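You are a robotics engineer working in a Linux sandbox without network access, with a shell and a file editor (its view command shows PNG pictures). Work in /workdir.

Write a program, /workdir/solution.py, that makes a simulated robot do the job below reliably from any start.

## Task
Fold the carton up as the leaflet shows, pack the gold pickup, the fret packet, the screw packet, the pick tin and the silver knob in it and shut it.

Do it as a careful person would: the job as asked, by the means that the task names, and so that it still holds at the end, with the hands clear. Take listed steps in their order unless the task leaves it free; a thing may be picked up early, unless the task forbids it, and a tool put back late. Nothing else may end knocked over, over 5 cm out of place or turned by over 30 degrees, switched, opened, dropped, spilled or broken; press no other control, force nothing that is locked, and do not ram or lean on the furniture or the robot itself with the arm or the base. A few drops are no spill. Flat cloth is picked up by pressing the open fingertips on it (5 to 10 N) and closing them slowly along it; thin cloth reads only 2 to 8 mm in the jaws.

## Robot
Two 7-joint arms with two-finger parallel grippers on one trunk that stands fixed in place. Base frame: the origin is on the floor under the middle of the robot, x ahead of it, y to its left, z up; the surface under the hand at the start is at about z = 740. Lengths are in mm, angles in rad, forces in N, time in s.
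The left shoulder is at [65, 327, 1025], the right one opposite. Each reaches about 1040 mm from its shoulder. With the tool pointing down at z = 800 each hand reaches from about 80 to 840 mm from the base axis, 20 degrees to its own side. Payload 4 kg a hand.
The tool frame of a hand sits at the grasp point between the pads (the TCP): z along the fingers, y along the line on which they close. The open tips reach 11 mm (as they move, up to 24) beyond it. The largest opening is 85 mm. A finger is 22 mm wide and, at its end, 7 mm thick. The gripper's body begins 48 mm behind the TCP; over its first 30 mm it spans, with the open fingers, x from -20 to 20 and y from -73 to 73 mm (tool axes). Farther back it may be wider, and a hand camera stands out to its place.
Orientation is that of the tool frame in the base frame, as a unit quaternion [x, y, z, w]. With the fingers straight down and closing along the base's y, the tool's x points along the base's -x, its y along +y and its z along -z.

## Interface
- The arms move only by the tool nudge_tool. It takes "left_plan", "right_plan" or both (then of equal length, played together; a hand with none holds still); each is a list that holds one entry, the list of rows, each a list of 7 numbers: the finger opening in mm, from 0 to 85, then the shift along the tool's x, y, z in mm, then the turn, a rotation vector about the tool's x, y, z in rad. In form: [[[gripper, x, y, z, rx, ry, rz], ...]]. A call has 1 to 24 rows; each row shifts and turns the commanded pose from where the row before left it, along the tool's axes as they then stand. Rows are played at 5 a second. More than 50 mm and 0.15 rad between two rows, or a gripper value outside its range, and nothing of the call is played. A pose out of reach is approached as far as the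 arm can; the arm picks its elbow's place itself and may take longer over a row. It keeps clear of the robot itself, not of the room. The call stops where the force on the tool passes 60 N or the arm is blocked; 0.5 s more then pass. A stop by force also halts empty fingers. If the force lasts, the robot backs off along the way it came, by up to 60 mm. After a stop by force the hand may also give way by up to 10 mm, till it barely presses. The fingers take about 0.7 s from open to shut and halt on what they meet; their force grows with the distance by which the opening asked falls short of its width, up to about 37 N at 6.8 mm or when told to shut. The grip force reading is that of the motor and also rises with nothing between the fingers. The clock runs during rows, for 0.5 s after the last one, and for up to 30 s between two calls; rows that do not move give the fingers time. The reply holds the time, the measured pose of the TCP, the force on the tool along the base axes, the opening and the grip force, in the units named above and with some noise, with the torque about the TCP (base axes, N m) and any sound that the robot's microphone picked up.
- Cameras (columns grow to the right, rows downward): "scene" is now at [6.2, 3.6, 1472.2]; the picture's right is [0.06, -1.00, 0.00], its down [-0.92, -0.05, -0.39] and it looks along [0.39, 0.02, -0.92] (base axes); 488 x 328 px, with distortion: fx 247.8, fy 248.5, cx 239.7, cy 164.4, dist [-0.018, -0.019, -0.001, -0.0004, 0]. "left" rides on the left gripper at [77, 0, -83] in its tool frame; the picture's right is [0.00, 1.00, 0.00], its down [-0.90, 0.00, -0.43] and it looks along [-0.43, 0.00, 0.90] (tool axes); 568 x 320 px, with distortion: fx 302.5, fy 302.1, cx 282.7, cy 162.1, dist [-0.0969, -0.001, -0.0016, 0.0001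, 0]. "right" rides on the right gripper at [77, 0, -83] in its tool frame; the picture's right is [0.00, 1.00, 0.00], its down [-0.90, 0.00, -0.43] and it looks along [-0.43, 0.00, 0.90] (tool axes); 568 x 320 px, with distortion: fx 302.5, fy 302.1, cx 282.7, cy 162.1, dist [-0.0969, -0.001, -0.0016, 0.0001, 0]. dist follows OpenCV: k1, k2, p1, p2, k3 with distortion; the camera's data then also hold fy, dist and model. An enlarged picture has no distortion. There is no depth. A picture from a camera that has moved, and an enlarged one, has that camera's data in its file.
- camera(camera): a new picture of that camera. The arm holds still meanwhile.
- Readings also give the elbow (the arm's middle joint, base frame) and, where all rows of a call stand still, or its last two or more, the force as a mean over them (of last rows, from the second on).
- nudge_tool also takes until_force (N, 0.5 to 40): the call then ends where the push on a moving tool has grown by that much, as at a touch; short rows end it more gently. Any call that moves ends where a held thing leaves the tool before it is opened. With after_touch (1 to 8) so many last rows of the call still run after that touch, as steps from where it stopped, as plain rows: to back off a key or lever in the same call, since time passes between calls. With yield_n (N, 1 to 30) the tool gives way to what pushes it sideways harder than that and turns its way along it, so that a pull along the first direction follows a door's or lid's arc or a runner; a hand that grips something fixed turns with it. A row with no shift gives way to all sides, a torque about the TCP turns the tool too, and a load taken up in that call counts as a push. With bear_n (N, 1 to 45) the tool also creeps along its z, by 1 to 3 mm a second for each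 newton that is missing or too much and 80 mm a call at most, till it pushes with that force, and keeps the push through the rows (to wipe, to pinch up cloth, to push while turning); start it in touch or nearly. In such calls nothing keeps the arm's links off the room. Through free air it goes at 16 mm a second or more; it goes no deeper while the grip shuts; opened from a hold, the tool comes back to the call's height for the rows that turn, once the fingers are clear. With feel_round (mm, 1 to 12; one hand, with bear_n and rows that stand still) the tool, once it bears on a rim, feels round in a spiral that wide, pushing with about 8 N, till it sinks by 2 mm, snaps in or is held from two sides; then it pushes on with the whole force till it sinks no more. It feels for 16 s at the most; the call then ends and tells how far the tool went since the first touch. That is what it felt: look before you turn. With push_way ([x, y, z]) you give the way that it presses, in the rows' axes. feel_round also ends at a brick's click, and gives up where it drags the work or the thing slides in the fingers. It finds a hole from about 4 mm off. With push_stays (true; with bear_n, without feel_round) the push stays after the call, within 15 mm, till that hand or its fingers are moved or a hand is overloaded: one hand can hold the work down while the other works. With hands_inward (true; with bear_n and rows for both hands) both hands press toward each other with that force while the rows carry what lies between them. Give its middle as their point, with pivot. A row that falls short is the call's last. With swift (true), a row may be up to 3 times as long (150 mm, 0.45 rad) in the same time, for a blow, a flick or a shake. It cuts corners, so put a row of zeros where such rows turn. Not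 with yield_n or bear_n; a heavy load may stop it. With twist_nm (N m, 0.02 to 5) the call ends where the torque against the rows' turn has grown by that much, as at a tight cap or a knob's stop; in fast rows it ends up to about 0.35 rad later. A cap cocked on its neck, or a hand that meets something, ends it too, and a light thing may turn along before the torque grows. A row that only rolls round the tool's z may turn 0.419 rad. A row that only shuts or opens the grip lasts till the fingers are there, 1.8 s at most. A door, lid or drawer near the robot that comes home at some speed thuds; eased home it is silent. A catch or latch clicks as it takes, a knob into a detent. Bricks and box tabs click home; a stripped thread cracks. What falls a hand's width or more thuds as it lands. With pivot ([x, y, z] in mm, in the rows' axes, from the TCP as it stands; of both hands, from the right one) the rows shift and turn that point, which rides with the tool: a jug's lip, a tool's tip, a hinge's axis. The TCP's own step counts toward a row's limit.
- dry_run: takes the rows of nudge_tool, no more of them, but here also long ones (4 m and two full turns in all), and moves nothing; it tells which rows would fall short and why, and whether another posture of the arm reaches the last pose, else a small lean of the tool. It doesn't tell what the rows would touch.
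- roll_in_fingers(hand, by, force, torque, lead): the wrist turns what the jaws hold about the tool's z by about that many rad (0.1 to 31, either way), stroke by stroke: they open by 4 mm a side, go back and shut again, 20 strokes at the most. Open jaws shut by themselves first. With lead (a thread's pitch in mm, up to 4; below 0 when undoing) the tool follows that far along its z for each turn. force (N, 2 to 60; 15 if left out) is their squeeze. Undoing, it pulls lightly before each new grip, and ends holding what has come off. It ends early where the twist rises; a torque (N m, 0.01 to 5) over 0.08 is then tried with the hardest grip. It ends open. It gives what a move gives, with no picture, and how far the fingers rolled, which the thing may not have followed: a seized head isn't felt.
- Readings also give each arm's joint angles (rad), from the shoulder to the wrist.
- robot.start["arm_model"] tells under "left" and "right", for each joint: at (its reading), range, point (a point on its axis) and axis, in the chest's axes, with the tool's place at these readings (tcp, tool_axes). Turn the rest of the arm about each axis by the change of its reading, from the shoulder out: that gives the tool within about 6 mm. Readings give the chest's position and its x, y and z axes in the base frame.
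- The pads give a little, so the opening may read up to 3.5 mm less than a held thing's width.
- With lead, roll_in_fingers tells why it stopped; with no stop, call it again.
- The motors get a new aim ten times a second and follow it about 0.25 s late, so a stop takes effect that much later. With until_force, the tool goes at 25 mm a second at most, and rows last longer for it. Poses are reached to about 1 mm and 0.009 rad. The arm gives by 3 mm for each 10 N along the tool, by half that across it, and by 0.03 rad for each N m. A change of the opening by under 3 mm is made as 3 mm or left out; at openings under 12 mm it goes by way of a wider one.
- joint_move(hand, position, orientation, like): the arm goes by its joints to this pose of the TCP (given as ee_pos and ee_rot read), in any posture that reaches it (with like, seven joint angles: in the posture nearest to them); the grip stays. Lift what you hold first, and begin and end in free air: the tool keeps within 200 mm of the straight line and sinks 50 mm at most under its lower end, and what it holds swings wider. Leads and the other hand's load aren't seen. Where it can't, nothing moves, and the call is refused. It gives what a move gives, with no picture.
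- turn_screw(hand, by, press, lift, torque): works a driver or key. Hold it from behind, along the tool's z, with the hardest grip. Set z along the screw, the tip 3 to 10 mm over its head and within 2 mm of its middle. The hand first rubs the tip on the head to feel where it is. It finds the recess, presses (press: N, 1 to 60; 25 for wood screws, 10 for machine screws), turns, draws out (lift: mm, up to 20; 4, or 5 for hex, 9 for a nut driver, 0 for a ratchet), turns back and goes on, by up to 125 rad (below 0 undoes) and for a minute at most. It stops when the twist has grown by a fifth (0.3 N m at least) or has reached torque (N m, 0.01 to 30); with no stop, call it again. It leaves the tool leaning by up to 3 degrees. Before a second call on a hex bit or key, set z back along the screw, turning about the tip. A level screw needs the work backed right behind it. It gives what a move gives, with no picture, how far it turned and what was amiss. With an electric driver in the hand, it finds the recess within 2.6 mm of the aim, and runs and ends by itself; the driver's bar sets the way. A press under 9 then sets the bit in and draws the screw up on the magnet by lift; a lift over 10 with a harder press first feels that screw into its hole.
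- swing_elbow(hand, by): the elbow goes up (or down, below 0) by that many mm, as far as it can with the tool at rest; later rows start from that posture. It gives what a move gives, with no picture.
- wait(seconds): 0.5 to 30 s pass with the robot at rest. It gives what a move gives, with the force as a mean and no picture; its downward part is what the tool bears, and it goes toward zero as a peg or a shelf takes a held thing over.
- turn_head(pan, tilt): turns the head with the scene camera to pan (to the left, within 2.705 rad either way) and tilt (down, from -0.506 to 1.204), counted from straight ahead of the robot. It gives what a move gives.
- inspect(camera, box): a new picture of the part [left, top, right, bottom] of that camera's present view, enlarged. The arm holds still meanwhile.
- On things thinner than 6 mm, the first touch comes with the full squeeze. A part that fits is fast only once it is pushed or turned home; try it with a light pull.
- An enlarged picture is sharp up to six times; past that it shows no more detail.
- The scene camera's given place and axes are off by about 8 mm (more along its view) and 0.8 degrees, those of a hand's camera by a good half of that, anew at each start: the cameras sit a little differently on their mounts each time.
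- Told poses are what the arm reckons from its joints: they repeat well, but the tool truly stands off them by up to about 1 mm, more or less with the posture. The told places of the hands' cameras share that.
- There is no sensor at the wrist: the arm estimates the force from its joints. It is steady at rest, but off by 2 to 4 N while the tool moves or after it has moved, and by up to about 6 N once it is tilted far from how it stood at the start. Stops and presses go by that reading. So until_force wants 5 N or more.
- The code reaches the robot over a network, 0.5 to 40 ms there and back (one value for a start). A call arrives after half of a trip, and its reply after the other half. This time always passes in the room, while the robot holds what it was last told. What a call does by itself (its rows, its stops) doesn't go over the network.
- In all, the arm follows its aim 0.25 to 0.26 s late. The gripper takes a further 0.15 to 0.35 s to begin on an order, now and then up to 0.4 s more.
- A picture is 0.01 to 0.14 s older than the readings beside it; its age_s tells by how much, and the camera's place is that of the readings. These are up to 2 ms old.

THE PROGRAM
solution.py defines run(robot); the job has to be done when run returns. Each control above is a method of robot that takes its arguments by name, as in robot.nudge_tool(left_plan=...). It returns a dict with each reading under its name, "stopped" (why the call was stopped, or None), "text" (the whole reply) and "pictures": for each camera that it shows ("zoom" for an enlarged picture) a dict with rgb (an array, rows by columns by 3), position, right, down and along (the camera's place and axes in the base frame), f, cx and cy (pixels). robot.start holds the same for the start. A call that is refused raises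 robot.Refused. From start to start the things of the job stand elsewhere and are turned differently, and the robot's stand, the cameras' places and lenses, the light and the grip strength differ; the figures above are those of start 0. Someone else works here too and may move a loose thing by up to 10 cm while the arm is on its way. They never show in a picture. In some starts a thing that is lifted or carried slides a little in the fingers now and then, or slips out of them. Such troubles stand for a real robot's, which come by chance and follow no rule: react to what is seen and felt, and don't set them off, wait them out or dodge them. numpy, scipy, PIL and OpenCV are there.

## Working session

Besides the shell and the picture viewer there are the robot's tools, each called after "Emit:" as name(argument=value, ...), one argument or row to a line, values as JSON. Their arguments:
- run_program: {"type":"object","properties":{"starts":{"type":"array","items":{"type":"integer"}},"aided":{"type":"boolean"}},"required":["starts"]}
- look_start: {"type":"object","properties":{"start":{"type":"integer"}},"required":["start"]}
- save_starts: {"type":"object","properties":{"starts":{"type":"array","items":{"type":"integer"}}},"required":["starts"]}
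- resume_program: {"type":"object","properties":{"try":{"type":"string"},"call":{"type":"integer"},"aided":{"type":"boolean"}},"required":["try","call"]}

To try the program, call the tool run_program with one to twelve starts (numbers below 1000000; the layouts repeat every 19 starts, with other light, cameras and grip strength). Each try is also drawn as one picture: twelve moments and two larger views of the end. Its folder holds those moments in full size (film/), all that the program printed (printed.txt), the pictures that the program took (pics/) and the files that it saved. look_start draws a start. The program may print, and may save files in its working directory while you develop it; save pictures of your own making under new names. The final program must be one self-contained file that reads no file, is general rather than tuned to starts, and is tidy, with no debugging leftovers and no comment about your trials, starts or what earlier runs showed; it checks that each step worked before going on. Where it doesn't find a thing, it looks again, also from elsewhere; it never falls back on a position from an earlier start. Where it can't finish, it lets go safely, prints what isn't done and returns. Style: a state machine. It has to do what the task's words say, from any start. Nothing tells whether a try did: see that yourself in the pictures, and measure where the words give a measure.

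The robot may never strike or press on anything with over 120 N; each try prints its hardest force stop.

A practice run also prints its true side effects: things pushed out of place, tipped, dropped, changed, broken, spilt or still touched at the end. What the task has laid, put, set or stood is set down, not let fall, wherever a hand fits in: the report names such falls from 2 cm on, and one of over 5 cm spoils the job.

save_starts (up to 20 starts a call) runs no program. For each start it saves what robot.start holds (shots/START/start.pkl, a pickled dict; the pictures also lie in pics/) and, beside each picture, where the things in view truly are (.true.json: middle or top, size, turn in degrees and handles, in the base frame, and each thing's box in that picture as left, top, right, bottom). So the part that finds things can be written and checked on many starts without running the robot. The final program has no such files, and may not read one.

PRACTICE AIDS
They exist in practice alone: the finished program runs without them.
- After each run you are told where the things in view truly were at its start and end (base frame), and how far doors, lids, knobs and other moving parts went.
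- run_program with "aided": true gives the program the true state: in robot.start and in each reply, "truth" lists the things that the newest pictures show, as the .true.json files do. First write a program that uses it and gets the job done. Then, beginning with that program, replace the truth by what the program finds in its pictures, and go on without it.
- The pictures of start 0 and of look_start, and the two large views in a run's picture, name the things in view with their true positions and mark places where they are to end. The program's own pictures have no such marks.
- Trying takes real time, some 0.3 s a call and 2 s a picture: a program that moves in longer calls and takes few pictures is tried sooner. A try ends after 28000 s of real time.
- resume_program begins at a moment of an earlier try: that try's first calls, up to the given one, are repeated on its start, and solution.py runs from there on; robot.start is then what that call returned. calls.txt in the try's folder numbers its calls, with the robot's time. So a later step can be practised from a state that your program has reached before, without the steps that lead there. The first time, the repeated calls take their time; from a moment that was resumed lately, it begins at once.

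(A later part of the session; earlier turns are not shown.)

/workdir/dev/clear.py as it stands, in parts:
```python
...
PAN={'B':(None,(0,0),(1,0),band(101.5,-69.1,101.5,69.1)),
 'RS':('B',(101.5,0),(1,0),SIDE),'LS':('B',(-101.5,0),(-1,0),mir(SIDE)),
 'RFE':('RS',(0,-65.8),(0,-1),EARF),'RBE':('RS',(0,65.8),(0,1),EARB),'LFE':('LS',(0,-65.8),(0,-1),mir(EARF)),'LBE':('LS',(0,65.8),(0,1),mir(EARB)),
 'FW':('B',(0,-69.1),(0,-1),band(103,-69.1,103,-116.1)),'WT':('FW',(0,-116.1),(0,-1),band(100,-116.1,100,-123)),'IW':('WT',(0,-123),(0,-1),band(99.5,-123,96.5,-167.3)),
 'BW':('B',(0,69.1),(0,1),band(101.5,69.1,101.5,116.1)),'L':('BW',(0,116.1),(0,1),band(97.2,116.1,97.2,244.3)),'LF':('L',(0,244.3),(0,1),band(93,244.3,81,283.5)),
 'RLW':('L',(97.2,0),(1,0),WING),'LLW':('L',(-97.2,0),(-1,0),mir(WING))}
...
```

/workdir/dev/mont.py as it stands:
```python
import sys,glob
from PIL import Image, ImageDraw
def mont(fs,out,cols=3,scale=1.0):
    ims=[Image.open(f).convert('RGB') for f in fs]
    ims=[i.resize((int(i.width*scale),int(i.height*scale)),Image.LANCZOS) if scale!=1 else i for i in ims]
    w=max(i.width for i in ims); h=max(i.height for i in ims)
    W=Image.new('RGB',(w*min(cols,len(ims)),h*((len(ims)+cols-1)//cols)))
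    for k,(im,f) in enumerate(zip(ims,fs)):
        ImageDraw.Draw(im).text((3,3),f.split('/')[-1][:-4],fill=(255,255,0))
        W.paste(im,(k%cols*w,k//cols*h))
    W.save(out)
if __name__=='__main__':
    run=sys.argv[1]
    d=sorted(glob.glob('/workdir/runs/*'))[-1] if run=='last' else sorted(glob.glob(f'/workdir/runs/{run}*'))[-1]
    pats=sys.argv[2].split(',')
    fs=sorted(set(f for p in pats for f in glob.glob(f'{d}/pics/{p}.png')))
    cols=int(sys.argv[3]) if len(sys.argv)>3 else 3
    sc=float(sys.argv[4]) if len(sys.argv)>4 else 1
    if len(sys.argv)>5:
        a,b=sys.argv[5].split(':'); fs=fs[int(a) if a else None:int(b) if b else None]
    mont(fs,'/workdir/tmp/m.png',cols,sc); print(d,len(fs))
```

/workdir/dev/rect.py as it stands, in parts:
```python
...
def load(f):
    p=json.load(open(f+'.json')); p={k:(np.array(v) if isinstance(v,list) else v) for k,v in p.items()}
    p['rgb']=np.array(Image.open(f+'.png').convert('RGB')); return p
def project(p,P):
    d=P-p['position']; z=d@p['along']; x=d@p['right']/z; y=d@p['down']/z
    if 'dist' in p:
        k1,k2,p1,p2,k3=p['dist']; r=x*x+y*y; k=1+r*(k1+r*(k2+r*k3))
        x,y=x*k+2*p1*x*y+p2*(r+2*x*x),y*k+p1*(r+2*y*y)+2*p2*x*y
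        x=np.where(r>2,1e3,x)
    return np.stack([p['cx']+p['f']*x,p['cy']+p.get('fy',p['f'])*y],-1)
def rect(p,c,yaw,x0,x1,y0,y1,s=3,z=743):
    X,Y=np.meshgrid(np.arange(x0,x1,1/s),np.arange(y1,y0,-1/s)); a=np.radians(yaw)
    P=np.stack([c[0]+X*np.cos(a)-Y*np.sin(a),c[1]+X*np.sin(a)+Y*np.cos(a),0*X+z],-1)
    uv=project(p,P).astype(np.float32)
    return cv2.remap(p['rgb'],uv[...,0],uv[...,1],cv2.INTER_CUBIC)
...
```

View /workdir/runs/036_start14/film.png

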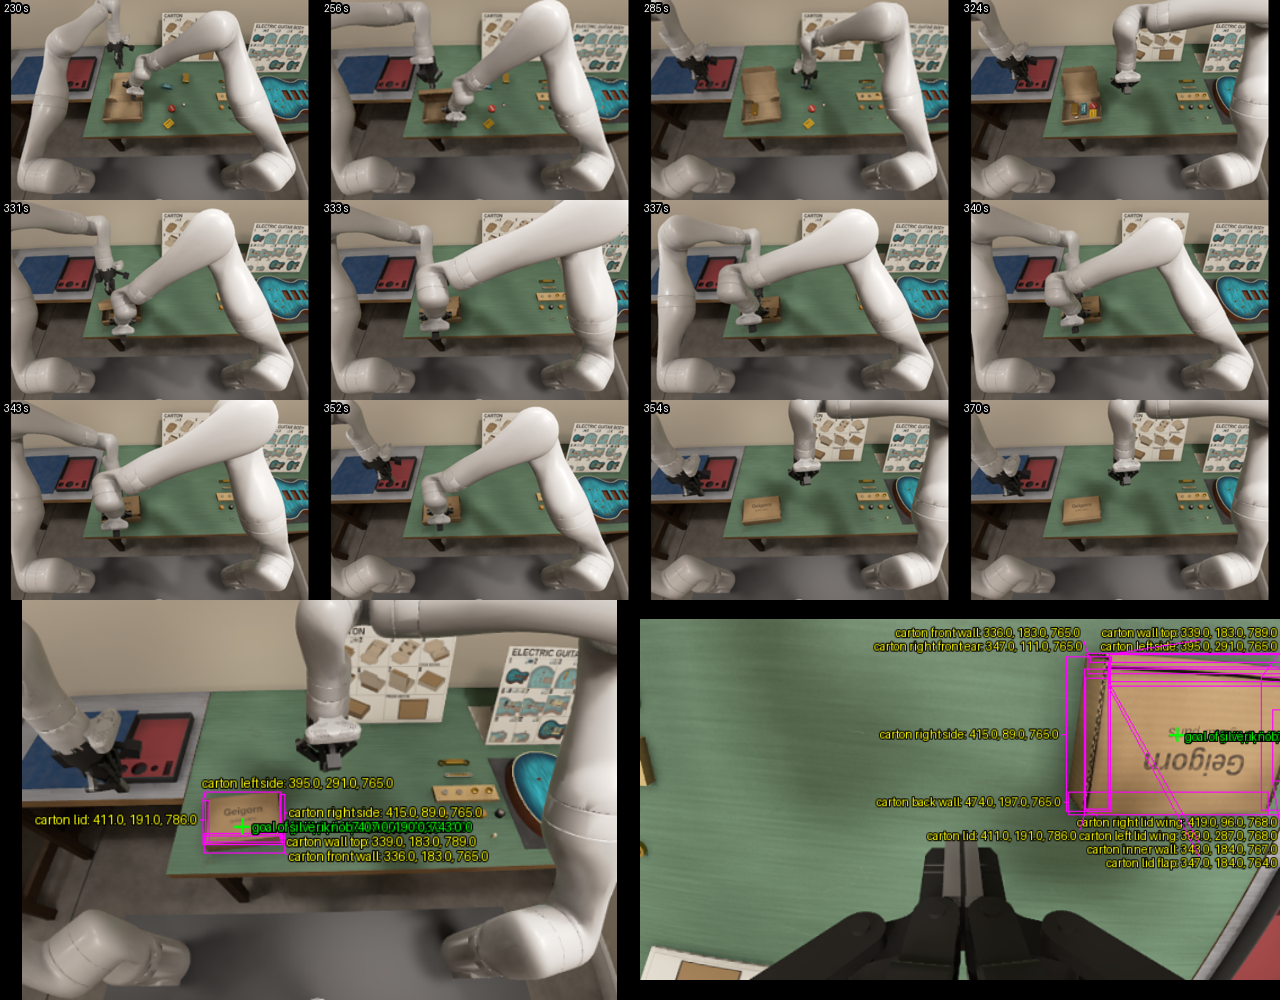

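```bash
cd /workdir; python - <<'EOF'
import sys; sys.path.insert(0,'dev')
from mont import mont
import glob
fs=[glob.glob(f'shots/{i}/pics/*scene.png')[0] for i in range(19)]
from PIL import Image
ims=[Image.open(f).convert('RGB').crop((40,0,488,260)) for f in fs]
W=Image.new('RGB',(448*4,260*5))
for k,im in enumerate(ims): W.paste(im,(k%4*448,k//4*260))
W.save('tmp/all0.png')
EOF
```

```text
(no output)
```

View /workdir/tmp/all0.png

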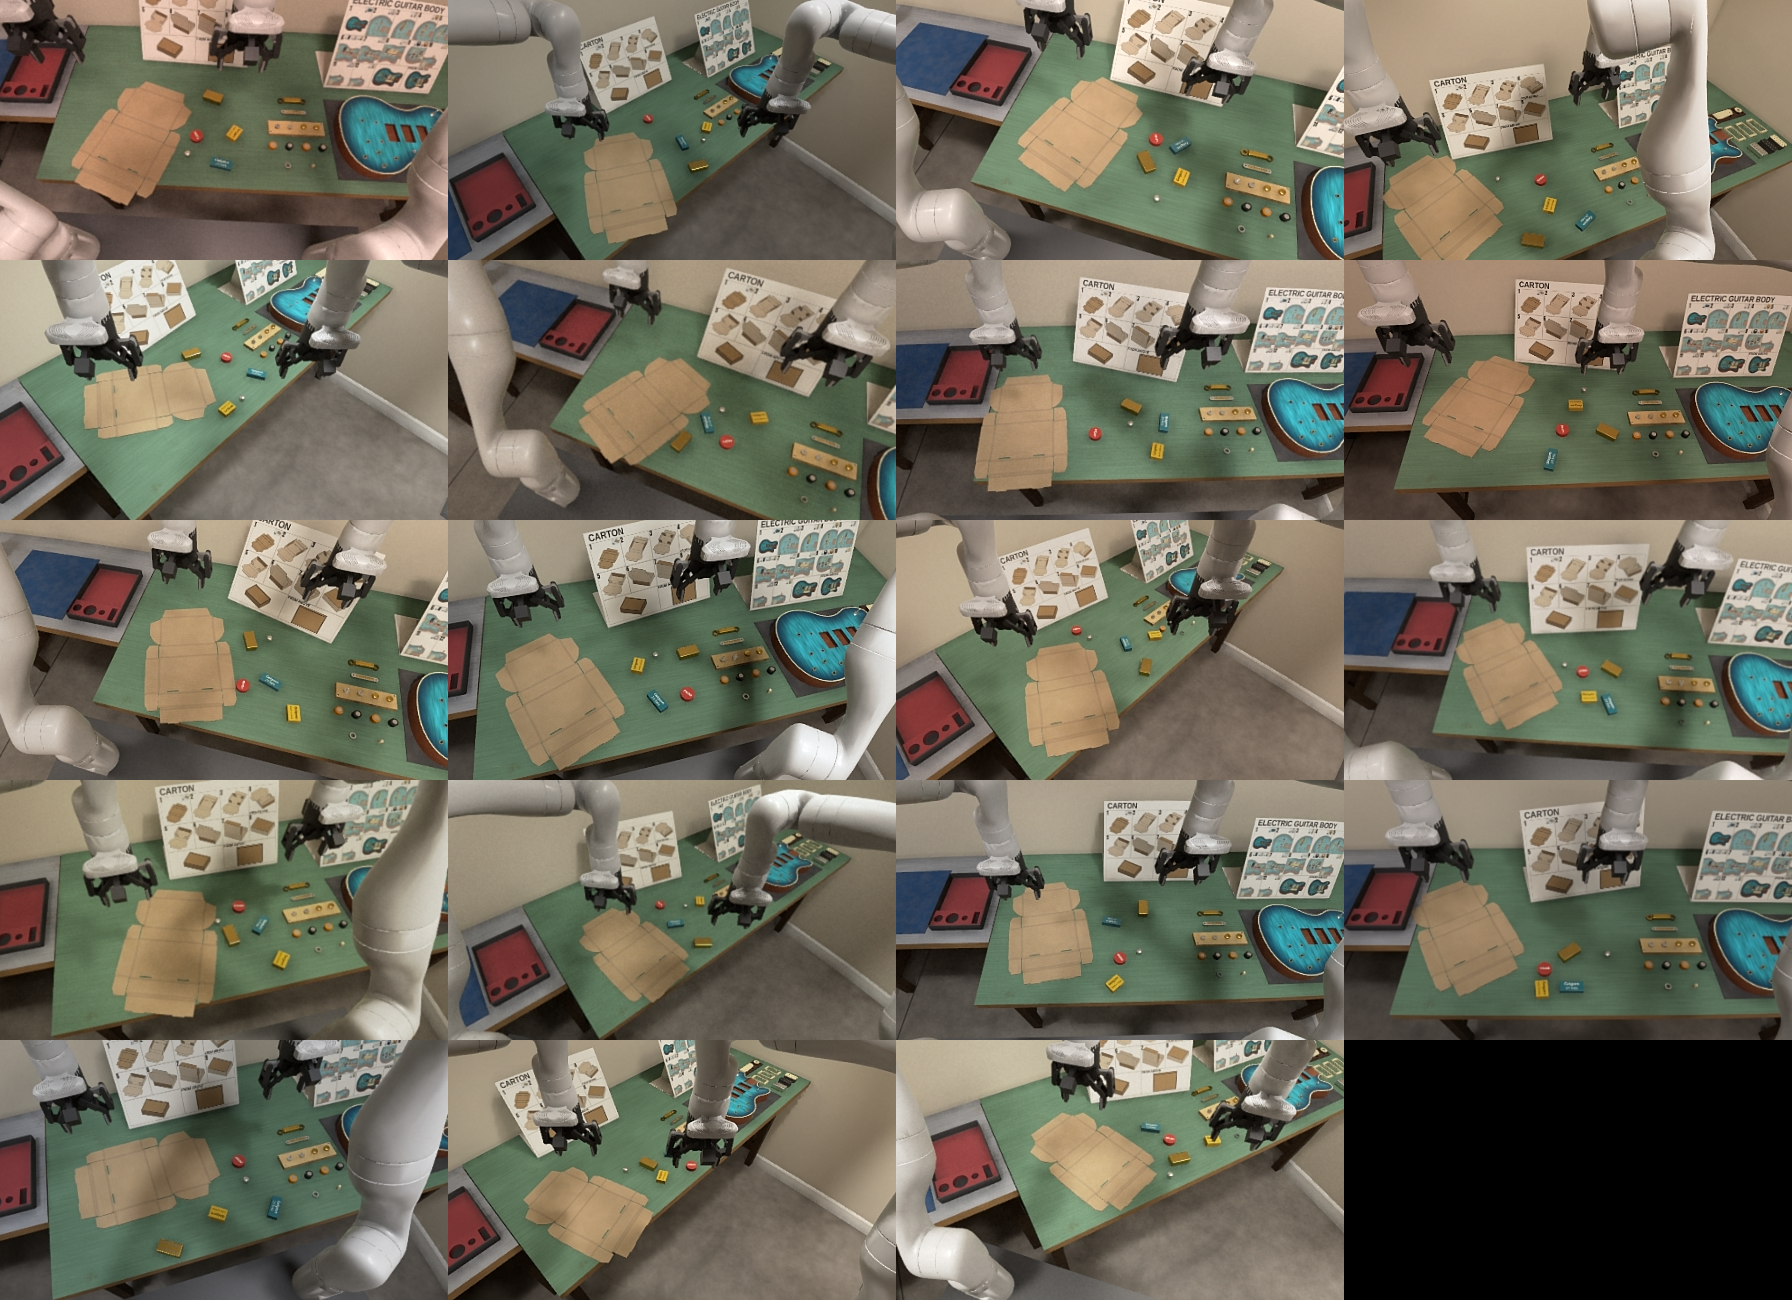

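```bash
cd /workdir; cat > dev/top.py <<'EOF'
import sys,glob,json,pickle; sys.path.insert(0,'/workdir/dev')
import numpy as np,cv2
from rect import load,rect
import clear as K
ims=[]; s=0.5
for i in range(19):
    p=load(glob.glob(f'/workdir/shots/{i}/pics/*scene.png')[0][:-4])
    im=rect(p,(0,0),-90,-600,350,150,950,s,740)[...,::-1].copy()
    m=lambda x,y:(int((-y+600)*s),int((950-x)*s))
    for n,(_,_,_,poly) in K.PAN.items():
        cv2.polylines(im,[np.array([m(440+Y,170-X) for X,Y in poly])],True,(255,255,255),1)
    cv2.putText(im,str(i),(4,18),0,0.6,(0,255,255),2); ims.append(im)
ims.append(ims[0]*0)
cv2.imwrite('/workdir/tmp/all1.png',np.vstack([np.hstack(ims[k:k+4]) for k in range(0,20,4)]))
EOF
python dev/top.py; cat runs/036_start14/pics/*zoom*.json | head -40 | tr -d '\n '; echo; ls runs/036_start14/pics | tail -8; cat $(ls runs/036_start14/pics/*scene.json | tail -1) | tr -d '\n '
```

```text
{"position":[18.8,-2.3,1483.2],"right":[-0.0317,-0.9995,0.0],"down":[-0.8452,0.0268,-0.5338],"along":[0.5335,-0.017,-0.8456],"f":962.1,"cx":493.8,"cy":98.1,"age_s":0.113}
228_scene.json
228_scene.png
229_scene.json
229_scene.png
230_zoom.json
230_zoom.png
232_scene.json
232_scene.png
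{"position":[18.8,-2.4,1483.2],"right":[-0.0317,-0.9995,0.0],"down":[-0.8452,0.0268,-0.5338],"along":[0.5335,-0.0169,-0.8456],"f":239.1,"cx":239.7,"cy":164.4,"fy":239.7,"dist":[-0.018,-0.019,-0.001,-0.0004,0],"model":"radial","age_s":0.107}
```

View /workdir/tmp/all1.png

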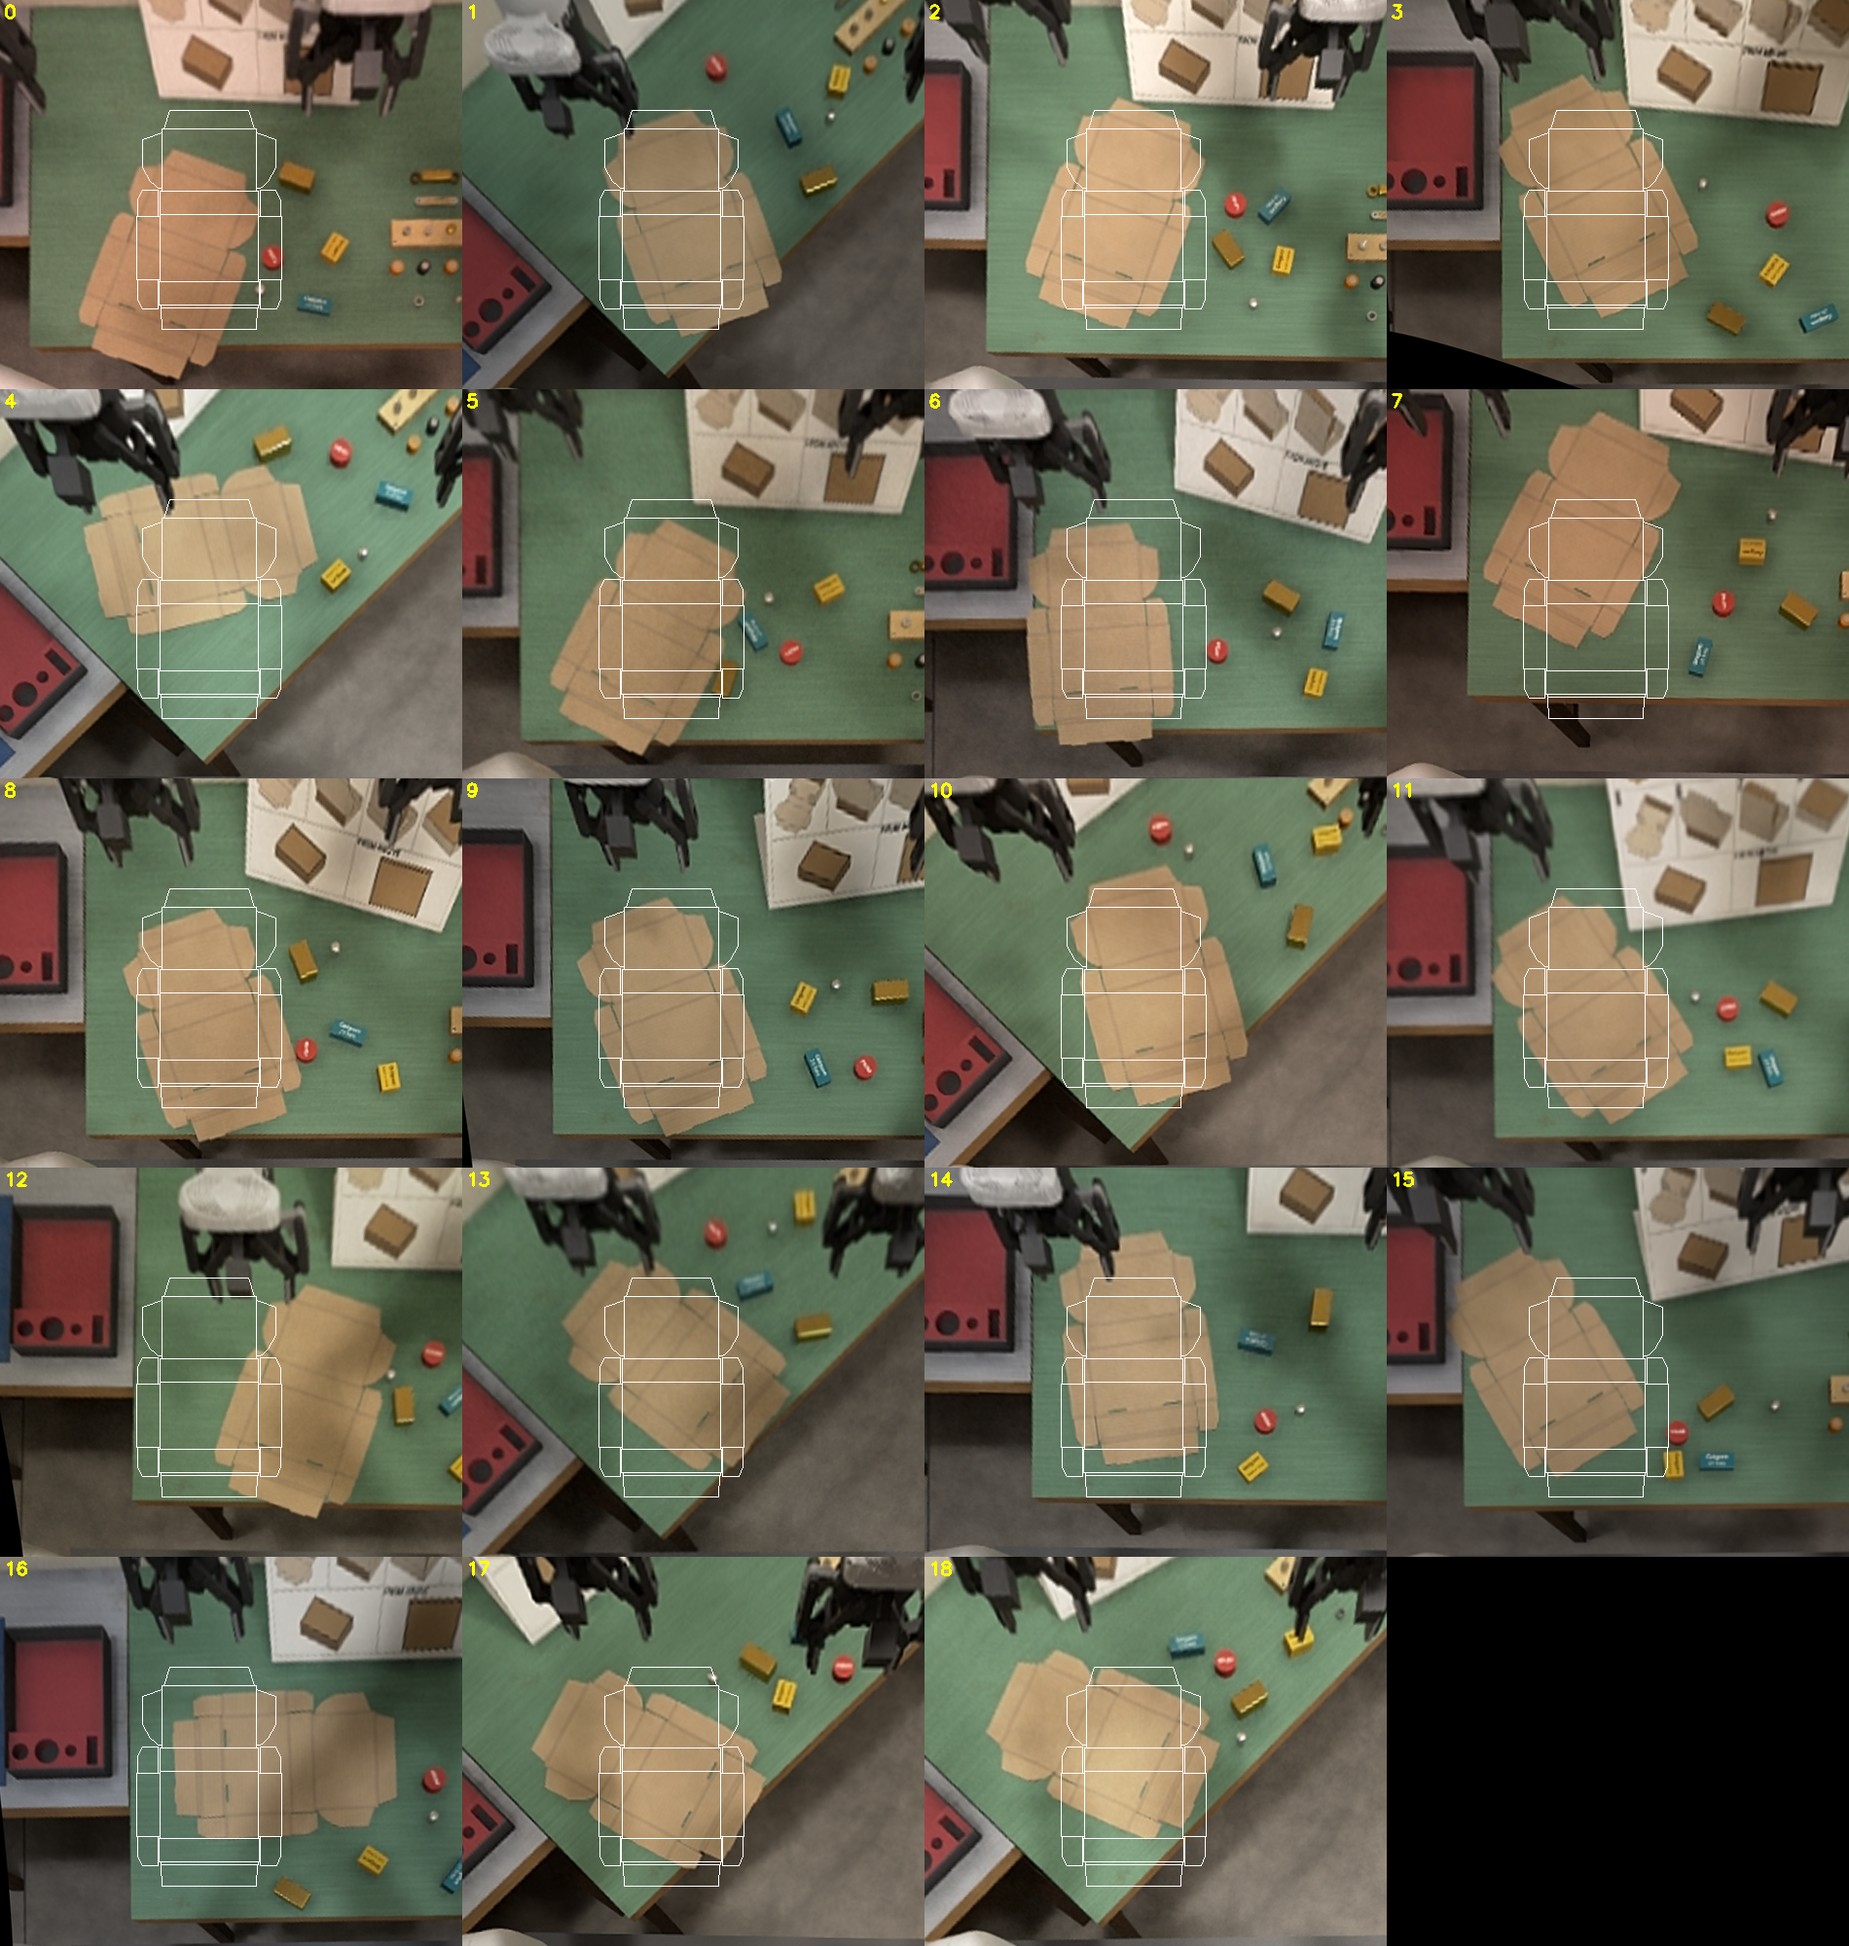

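```bash
cd /workdir; cat > dev/col.py <<'EOF'
import sys,glob,json,pickle; sys.path.insert(0,'/workdir/dev')
import numpy as np,cv2
from rect import load,project
np.set_printoptions(precision=2,suppress=True,linewidth=220)
for i in range(19):
    f=glob.glob(f'/workdir/shots/{i}/pics/*scene.png')[0][:-4]; p=load(f); T={t['name']:t for t in json.load(open(f+'.true.json'))['things']}
    S=pickle.load(open(f'/workdir/shots/{i}/start.pkl','rb'))
    L=np.log(cv2.GaussianBlur(p['rgb'].astype(np.float32),(0,0),0.8)+4); ch=np.dstack([L[...,1]-L[...,0],L[...,1]-L[...,2]])
    g=(ch[...,0]>0.08)&(ch[...,1]>0.05); tab=np.median(ch[g],0)
    u,v=project(p,np.array(T['carton']['centre'])).astype(int)
    print(i,p['rgb'].shape[:2],'table',tab,np.percentile(ch[g][:,0],[10,90]),np.median(p['rgb'][g],0),'card',np.median(ch[v-6:v+6,u-6:u+6].reshape(-1,2),0),p['rgb'][v,u],
      np.array(S['left_ee_pos']).round(),np.array(S['right_ee_pos']).round(),np.array(S['left_joint angles']).round(1),np.array(S['right_joint angles']).round(1),np.round(S['head pan, tilt'],2) if 'head pan, tilt' in S else '')
print(S.keys())
EOF
python dev/col.py
```

```text
0 (328, 488) table [0.09 0.27] [0.08 0.11] [ 92. 102.  77.] card [-0.31  0.31] [179 131  93] [ 430.  331. 1079.] [ 454.  -74. 1052.] [ 2.1 -0.7  1.3  1.6  0.7  1.7  2.4] [ 0.4  0.4 -0.3  1.3  0.1  1.4  2.5] [0.06 1.17]
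1 (328, 488) table [0.25 0.23] [0.17 0.26] [74. 96. 75.] card [-0.16  0.27] [159 135 103] [496. 222. 983.] [ 541. -276.  992.] [-0.3  0.5 -0.8  1.6  0.4  1.2  2.6] [-0.5  0.7 -1.1  1.4  0.6  1.4  2.5] [0.09 0.94]
2 (328, 488) table [0.19 0.24] [0.16 0.2 ] [104. 127.  99.] card [-0.2   0.28] [213 174 129] [ 483.  250. 1068.] [ 532. -112.  980.] [-0.4  0.4 -0.9  1.4  0.3  1.4  2.7] [ 0.2  0.6 -0.5  1.3  0.3  1.3  2.5] [0.28 1.09]
3 (328, 488) table [0.18 0.27] [0.14 0.19] [ 91. 109.  82.] card [-0.22  0.32] [179 143 103] [ 446.  111. 1075.] [ 528. -383. 1045.] [ 0.2  0.3 -0.4  1.4  0.1  1.4  2.5] [ 0.5  0.5  1.   1.4 -0.4  1.5 -2.6] [-0.37  0.9 ]
4 (328, 488) table [0.23 0.21] [0.17 0.25] [112. 142. 115.] card [-0.14  0.27] [202 175 133] [ 419.  190. 1074.] [ 485. -245. 1016.] [-0.1  0.2 -0.6  1.6  0.1  1.4  2.6] [-0.5  0.6 -1.3  1.5  0.6  1.4  2.4] [0. 1.]
5 (328, 488) table [0.19 0.28] [0.16 0.2 ] [ 85. 103.  77.] card [-0.21  0.31] [168 133  96] [547. 306. 980.] [ 436. -144. 1063.] [-0.4  0.6 -0.8  1.4  0.4  1.3  2.7] [-0.   0.3 -0.6  1.5  0.2  1.4  2.5] [0.4  1.08]
6 (328, 488) table [0.2  0.22] [0.16 0.21] [ 95. 118.  94.] card [-0.2   0.26] [176 144 110] [499. 214. 991.] [ 415. -198. 1076.] [-0.2  0.5 -0.7  1.5  0.3  1.2  2.6] [-0.5  0.4 -1.2  1.6  0.4  1.5  2.4] [-0.01  1.04]
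7 (328, 488) table [0.12 0.28] [0.11 0.13] [86. 98. 73.] card [-0.28  0.32] [179 135  98] [ 482.  250. 1080.] [ 516. -169. 1005.] [-0.4  0.4 -1.   1.4  0.4  1.5  2.6] [-0.1  0.5 -0.7  1.4  0.4  1.3  2.5] [-0.05  0.97]
8 (328, 488) table [0.19 0.27] [0.16 0.2 ] [ 95. 115.  87.] card [-0.2  0.3] [179 146 106] [ 507.  195. 1014.] [ 518. -164. 1026.] [-0.2  0.6 -0.9  1.4  0.4  1.4  2.5] [-0.1  0.6 -0.8  1.3  0.4  1.4  2.5] [0.25 1.11]
9 (328, 488) table [0.23 0.23] [0.17 0.24] [ 85. 108.  85.] card [-0.17  0.28] [168 141 107] [528. 126. 977.] [ 473. -268. 1033.] [ 0.1  0.6 -0.6  1.3  0.3  1.3  2.5] [-0.7  0.6 -1.4  1.5  0.6  1.5  2.4] [-0.24  1.06]
10 (328, 488) table [0.17 0.26] [0.13 0.18] [103. 124.  95.] card [-0.18  0.3 ] [198 164 121] [ 489.  238. 1015.] [ 498. -219. 1057.] [-0.3  0.5 -0.8  1.5  0.3  1.3  2.6] [-0.4  0.5 -1.1  1.4  0.5  1.5  2.5] [0.03 0.95]
11 (328, 488) table [0.2  0.23] [0.15 0.22] [ 92. 114.  89.] card [-0.19  0.28] [178 147 109] [ 492.  230. 1014.] [ 482. -251. 1074.] [-0.3  0.5 -0.8  1.5  0.4  1.3  2.6] [-0.5  0.5 -1.2  1.4  0.5  1.6  2.5] [0.08 1.08]
12 (328, 488) table [0.21 0.3 ] [0.15 0.22] [ 93. 115.  85.] card [-0.2   0.38] [145 118  78] [ 456.   55. 1005.] [ 508. -409. 1000.] [ 0.3  0.5 -0.4  1.4  0.2  1.3  2.4] [ 0.4  0.5  1.   1.5 -0.4  1.3 -2.6] [-0.24  1.03]
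13 (328, 488) table [0.23 0.26] [0.15 0.25] [ 83. 105.  80.] card [-0.17  0.31] [157 132  97] [512. 182. 986.] [ 516. -170.  978.] [-0.1  0.5 -0.7  1.5  0.4  1.3  2.5] [-0.1  0.6 -0.8  1.4  0.4  1.3  2.4] [0.16 0.93]
14 (328, 488) table [0.23 0.22] [0.17 0.25] [ 87. 110.  88.] card [-0.16  0.26] [185 157 121] [503. 206. 979.] [ 493. -228. 1034.] [-0.2  0.5 -0.7  1.5  0.3  1.2  2.6] [-0.4  0.6 -1.1  1.5  0.5  1.4  2.4] [-0.03  1.01]
15 (328, 488) table [0.22 0.22] [0.18 0.24] [76. 95. 76.] card [-0.18  0.27] [160 133 100] [ 493.  230. 1043.] [ 522. -151. 1011.] [-0.2  0.4 -0.7  1.4  0.3  1.4  2.7] [-0.   0.6 -0.7  1.3  0.4  1.4  2.5] [0.01 1.  ]
16 (328, 488) table [0.26 0.19] [0.2  0.27] [ 77. 101.  83.] card [-0.14  0.22] [164 142 112] [532. 111. 998.] [ 497. -382.  996.] [ 0.1  0.6 -0.5  1.3  0.3  1.3  2.5] [ 0.5  0.4  0.9  1.6 -0.4  1.3 -2.7] [-0.28  1.1 ]
17 (328, 488) table [0.22 0.25] [0.15 0.23] [ 94. 119.  91.] card [-0.18  0.29] [186 154 114] [ 510.  188. 1014.] [ 443. -123. 1045.] [-0.2  0.6 -0.9  1.4  0.4  1.4  2.5] [ 0.   0.4 -0.7  1.5  0.2  1.4  2.4] [-0.01  0.97]
18 (328, 488) table [0.21 0.24] [0.15 0.22] [110. 137. 107.] card [-0.13  0.28] [214 186 140] [ 498.  219. 1039.] [ 520. -155. 1000.] [-0.2  0.5 -0.8  1.4  0.3  1.4  2.6] [-0.   0.6 -0.7  1.4  0.3  1.3  2.5] [0.33 1.08]
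dict_keys(['stopped', 'text', 't', 'left_ee_pos', 'left_ee_rot', 'left_ft_force', 'left_torque', 'left_gripper_width', 'left_grip_force', 'left_joint angles', 'left_elbow', 'right_ee_pos', 'right_ee_rot', 'right_ft_force', 'right_torque', 'right_gripper_width', 'right_grip_force', 'right_joint angles', 'right_elbow', 'chest position', 'chest axes', 'head pan, tilt', 'pictures', 'arm_model'])
```

```bash
cd /workdir; ls; ls dev; wc -l dev/*.py; cat dev/lib1.py
```

```text
dev
pics
runs
shots
solution.py
start0
tmp
chk.py
clear.py
col.py
e1.py
e10.py
e11.py
e12.py
e13.py
e14.py
e15.py
e16.py
e17.py
e18.py
e19.py
e2.py
e20.py
e21.py
e3.py
e4.py
e5.py
e6.py
e7.py
e8.py
e9.py
kin.py
lib0.py
lib1.py
mock.py
mont.py
opt.py
paths.py
rect.py
top.py
    4 dev/chk.py
   66 dev/clear.py
   13 dev/col.py
   38 dev/e1.py
   11 dev/e10.py
   28 dev/e11.py
   18 dev/e12.py
   17 dev/e13.py
   21 dev/e14.py
   24 dev/e15.py
   27 dev/e16.py
   35 dev/e17.py
   47 dev/e18.py
   32 dev/e19.py
   26 dev/e2.py
   62 dev/e20.py
   33 dev/e21.py
   30 dev/e3.py
   34 dev/e4.py
   37 dev/e5.py
   48 dev/e6.py
   18 dev/e7.py
   32 dev/e8.py
   27 dev/e9.py
   38 dev/kin.py
   88 dev/lib0.py
  109 dev/lib1.py
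   64 dev/mock.py
   21 dev/mont.py
   30 dev/opt.py
  146 dev/paths.py
   24 dev/rect.py
   14 dev/top.py
 1262 total
import time
import numpy as np, cv2
from scipy.spatial.transform import Rotation as Rot
np.set_printoptions(precision=1, suppress=True, linewidth=200)
HANDS = ("left", "right")
OTHER = {"left": "right", "right": "left"}
SIGN = {"left": -1, "right": 1}
TABLE = 740.0
DOWN = np.array([[0., -1, 0], [-1, 0, 0], [0, 0, -1]])
def unit(v):
    v = np.asarray(v, float); return v / np.linalg.norm(v)
def rz(a): return Rot.from_euler("z", a, degrees=True).as_matrix()
def sin(a): return np.sin(np.radians(a))
def cos(a): return np.cos(np.radians(a))
def reach(g): return float(np.interp(g, [0, 20, 40, 50, 60, 72, 85], [24.4, 24.7, 23.0, 21.5, 19.4, 16.0, 11.2]))
class Frame:
    def __init__(s, x, y, yaw): s.c = np.array([x, y, TABLE]); s.yaw = yaw; s.R = rz(yaw)
    def P(s, *v): return s.c + s.R @ np.array(v, float).ravel()
    def V(s, *v): return s.R @ np.array(v, float).ravel()
    def inv(s, p): return s.R.T @ (np.asarray(p) - s.c)
    def poke(s, point, normal, lean=(0, 0), roll=0):
        """closed fingers whose tip just touches the plane through point from the side of normal"""
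        R = s.R.T @ s.pose(point, lean, roll)[1]; n = unit(normal)
        return s.pose(np.asarray(point, float) + n * (11 * abs(n @ R[:, 0]) + 5.3 * abs(n @ R[:, 1])), lean, roll)
    def pose(s, tip, lean=(0, 0), roll=0, g=0.0, pad=None, up=0.0):
        R = Rot.from_rotvec(np.radians([-lean[1], lean[0], 0])).as_matrix() @ rz(roll) @ DOWN
        side = 0 if pad is None else np.sign(R[:2, 1] @ pad) * g / 2
        return (s.P(np.asarray(tip, float) - R @ [0, side, reach(g) - up]), s.R @ R, g)
def lifted(pose, dz, g=None): return (pose[0] + [0, 0, dz], pose[1], pose[2] if g is None else g)
class Rig:
    def __init__(s, robot):
        s.robot = robot; s.r = robot.start
        s.g = {h: float(np.clip(s.r[h + "_gripper_width"], 0, 85)) for h in HANDS}
        s.cmd = {h: s.meas(h) for h in HANDS}
        s.truth = {}; s.note(s.r); s.n = 0
    def note(s, r):
        for t in r.get("truth", []) or []: s.truth[t["name"]] = t
    def meas(s, h): return np.array(s.r[h + "_ee_pos"], float), Rot.from_quat(s.r[h + "_ee_rot"]).as_matrix()
    def force(s, h): return np.array(s.r[h + "_ft_force"], float)
    def err(s, h): return s.meas(h)[0] - s.cmd[h][0]
    def now(s, h): return (*s.cmd[h], s.g[h])
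    def sync(s, h): s.cmd[h] = s.meas(h)
    def call(s, name, **kw):
        r = getattr(s.robot, name)(**kw); s.n += 1
        if "left_ee_pos" in r: s.r = r
        s.note(r)
        for l in r.get("text", "").splitlines():
            if any(w in l.lower() for w in ("sound", "click", "thud", "short", "crack")): print("   >", l[:160])
        return r
    def go(s, left=None, right=None, step=45.0, turn=0.14, **kw):
        ways = {h: w for h, w in (("left", left), ("right", right)) if w}
        n = max(len(w) for w in ways.values())
        rows = {h: [] for h in ways}; poses = {h: [] for h in ways}
        cur = {h: s.cmd[h] for h in ways}
        for i in range(n):
            tg = {h: w[min(i, len(w) - 1)] for h, w in ways.items()}
            k = 1
            for h in ways:
                k = max(k, int(np.ceil(np.linalg.norm(tg[h][0] - cur[h][0]) / step - 1e-6)),
                        int(np.ceil(Rot.from_matrix(cur[h][1].T @ tg[h][1]).magnitude() / turn - 1e-6)))
            for h in ways:
                p0, R0 = cur[h]; p1, R1, g = tg[h]
                rv = Rot.from_matrix(R0.T @ R1).as_rotvec() / k
                p, R = p0, R0
                for j in range(1, k + 1):
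                    q = p0 + (p1 - p0) * j / k
                    rows[h].append([float(g), *map(float, R.T @ (q - p)), *map(float, rv)])
                    p, R = q, R @ Rot.from_rotvec(rv).as_matrix()
                    poses[h].append((p, R))
                cur[h] = (p, R)
        tot = len(next(iter(rows.values())))
        cuts = list(range(tot % 24 or 24, tot + 1, 24))
        for a, b in zip([0] + cuts, cuts):
            r = s.call("nudge_tool", **{h + "_plan": [rows[h][a:b]] for h in ways}, **kw)
            for h in ways:
                s.cmd[h] = poses[h][b - 1]; s.g[h] = rows[h][b - 1][0]
            if r["stopped"]:
                if "as was asked" not in r["stopped"]: print("  STOP", r["stopped"][:100])
                for h in HANDS: s.sync(h)
                break
        return r
    def do(s, h, way, **kw): return s.go(**{h: way}, **kw)
    def angles(s, pics=("scene",)):
        seen = {}
        for c in pics:
            r = s.call("camera", camera=c)
            for t in r.get("truth", []): seen[t["name"]] = t
        ab = lambda n: "".join(w[0] for w in n.split()[1:]).upper()
        c = seen.get("carton", {})
        return " ".join(f"{ab(n)}={t['now']:.0f}" for n, t in sorted(seen.items()) if abs(t.get("now", 0)) > 0.4) + f" | {c.get('centre')} {c.get('yaw')} tilt {c.get('tilt')} t={s.r['t']:.0f} n={s.n}"
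    def carton(s):
        T = {}
        for c in ("scene",):
            for t in s.call("camera", camera=c).get("truth", []): T[t["name"]] = t
        pv = {"left side": (-101.5, 0), "right side": (101.5, 0), "front wall": (0, -69.1), "back wall": (0, 69.1)}
        t = T.get("carton") or s.truth["carton"]
        A = [(0, 0)] + [v for k, v in pv.items() if "carton " + k in T]; B = [t["centre"][:2]] + [T["carton " + k]["pivot"][:2] for k in pv if "carton " + k in T]
        a = np.array(A) @ [1, 1j]; b = np.array(B) @ [1, 1j]
        if len(a) < 3: return Frame(*t["centre"][:2], t["yaw"])
        w = np.sum((b - b.mean()) * np.conj(a - a.mean())) / np.sum(abs(a - a.mean())**2)
        th = (np.angle(w) * len(a) + np.radians(t["yaw"])) / (len(a) + 1); c = b.mean() - np.exp(1j * th) * a.mean()
        return Frame(c.real, c.imag, np.degrees(th))
    def zoom(s, P, half=40, cam="scene", pic=None):
        pic = pic or s.call("camera", camera=cam)["pictures"][cam]
        d = np.asarray(P, float) - pic["position"]
        u = pic["cx"] + pic["f"] * (d @ pic["right"]) / (d @ pic["along"]); v = pic["cy"] + pic["f"] * (d @ pic["down"]) / (d @ pic["along"])
        H, W = pic["rgb"].shape[:2]; hv = half * H / W
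        u = np.clip(u, half, W - half); v = np.clip(v, hv, H - hv)
        return s.call("inspect", camera=cam, box=[int(u - half), int(v - hv), int(u + half), int(v + hv)])
```

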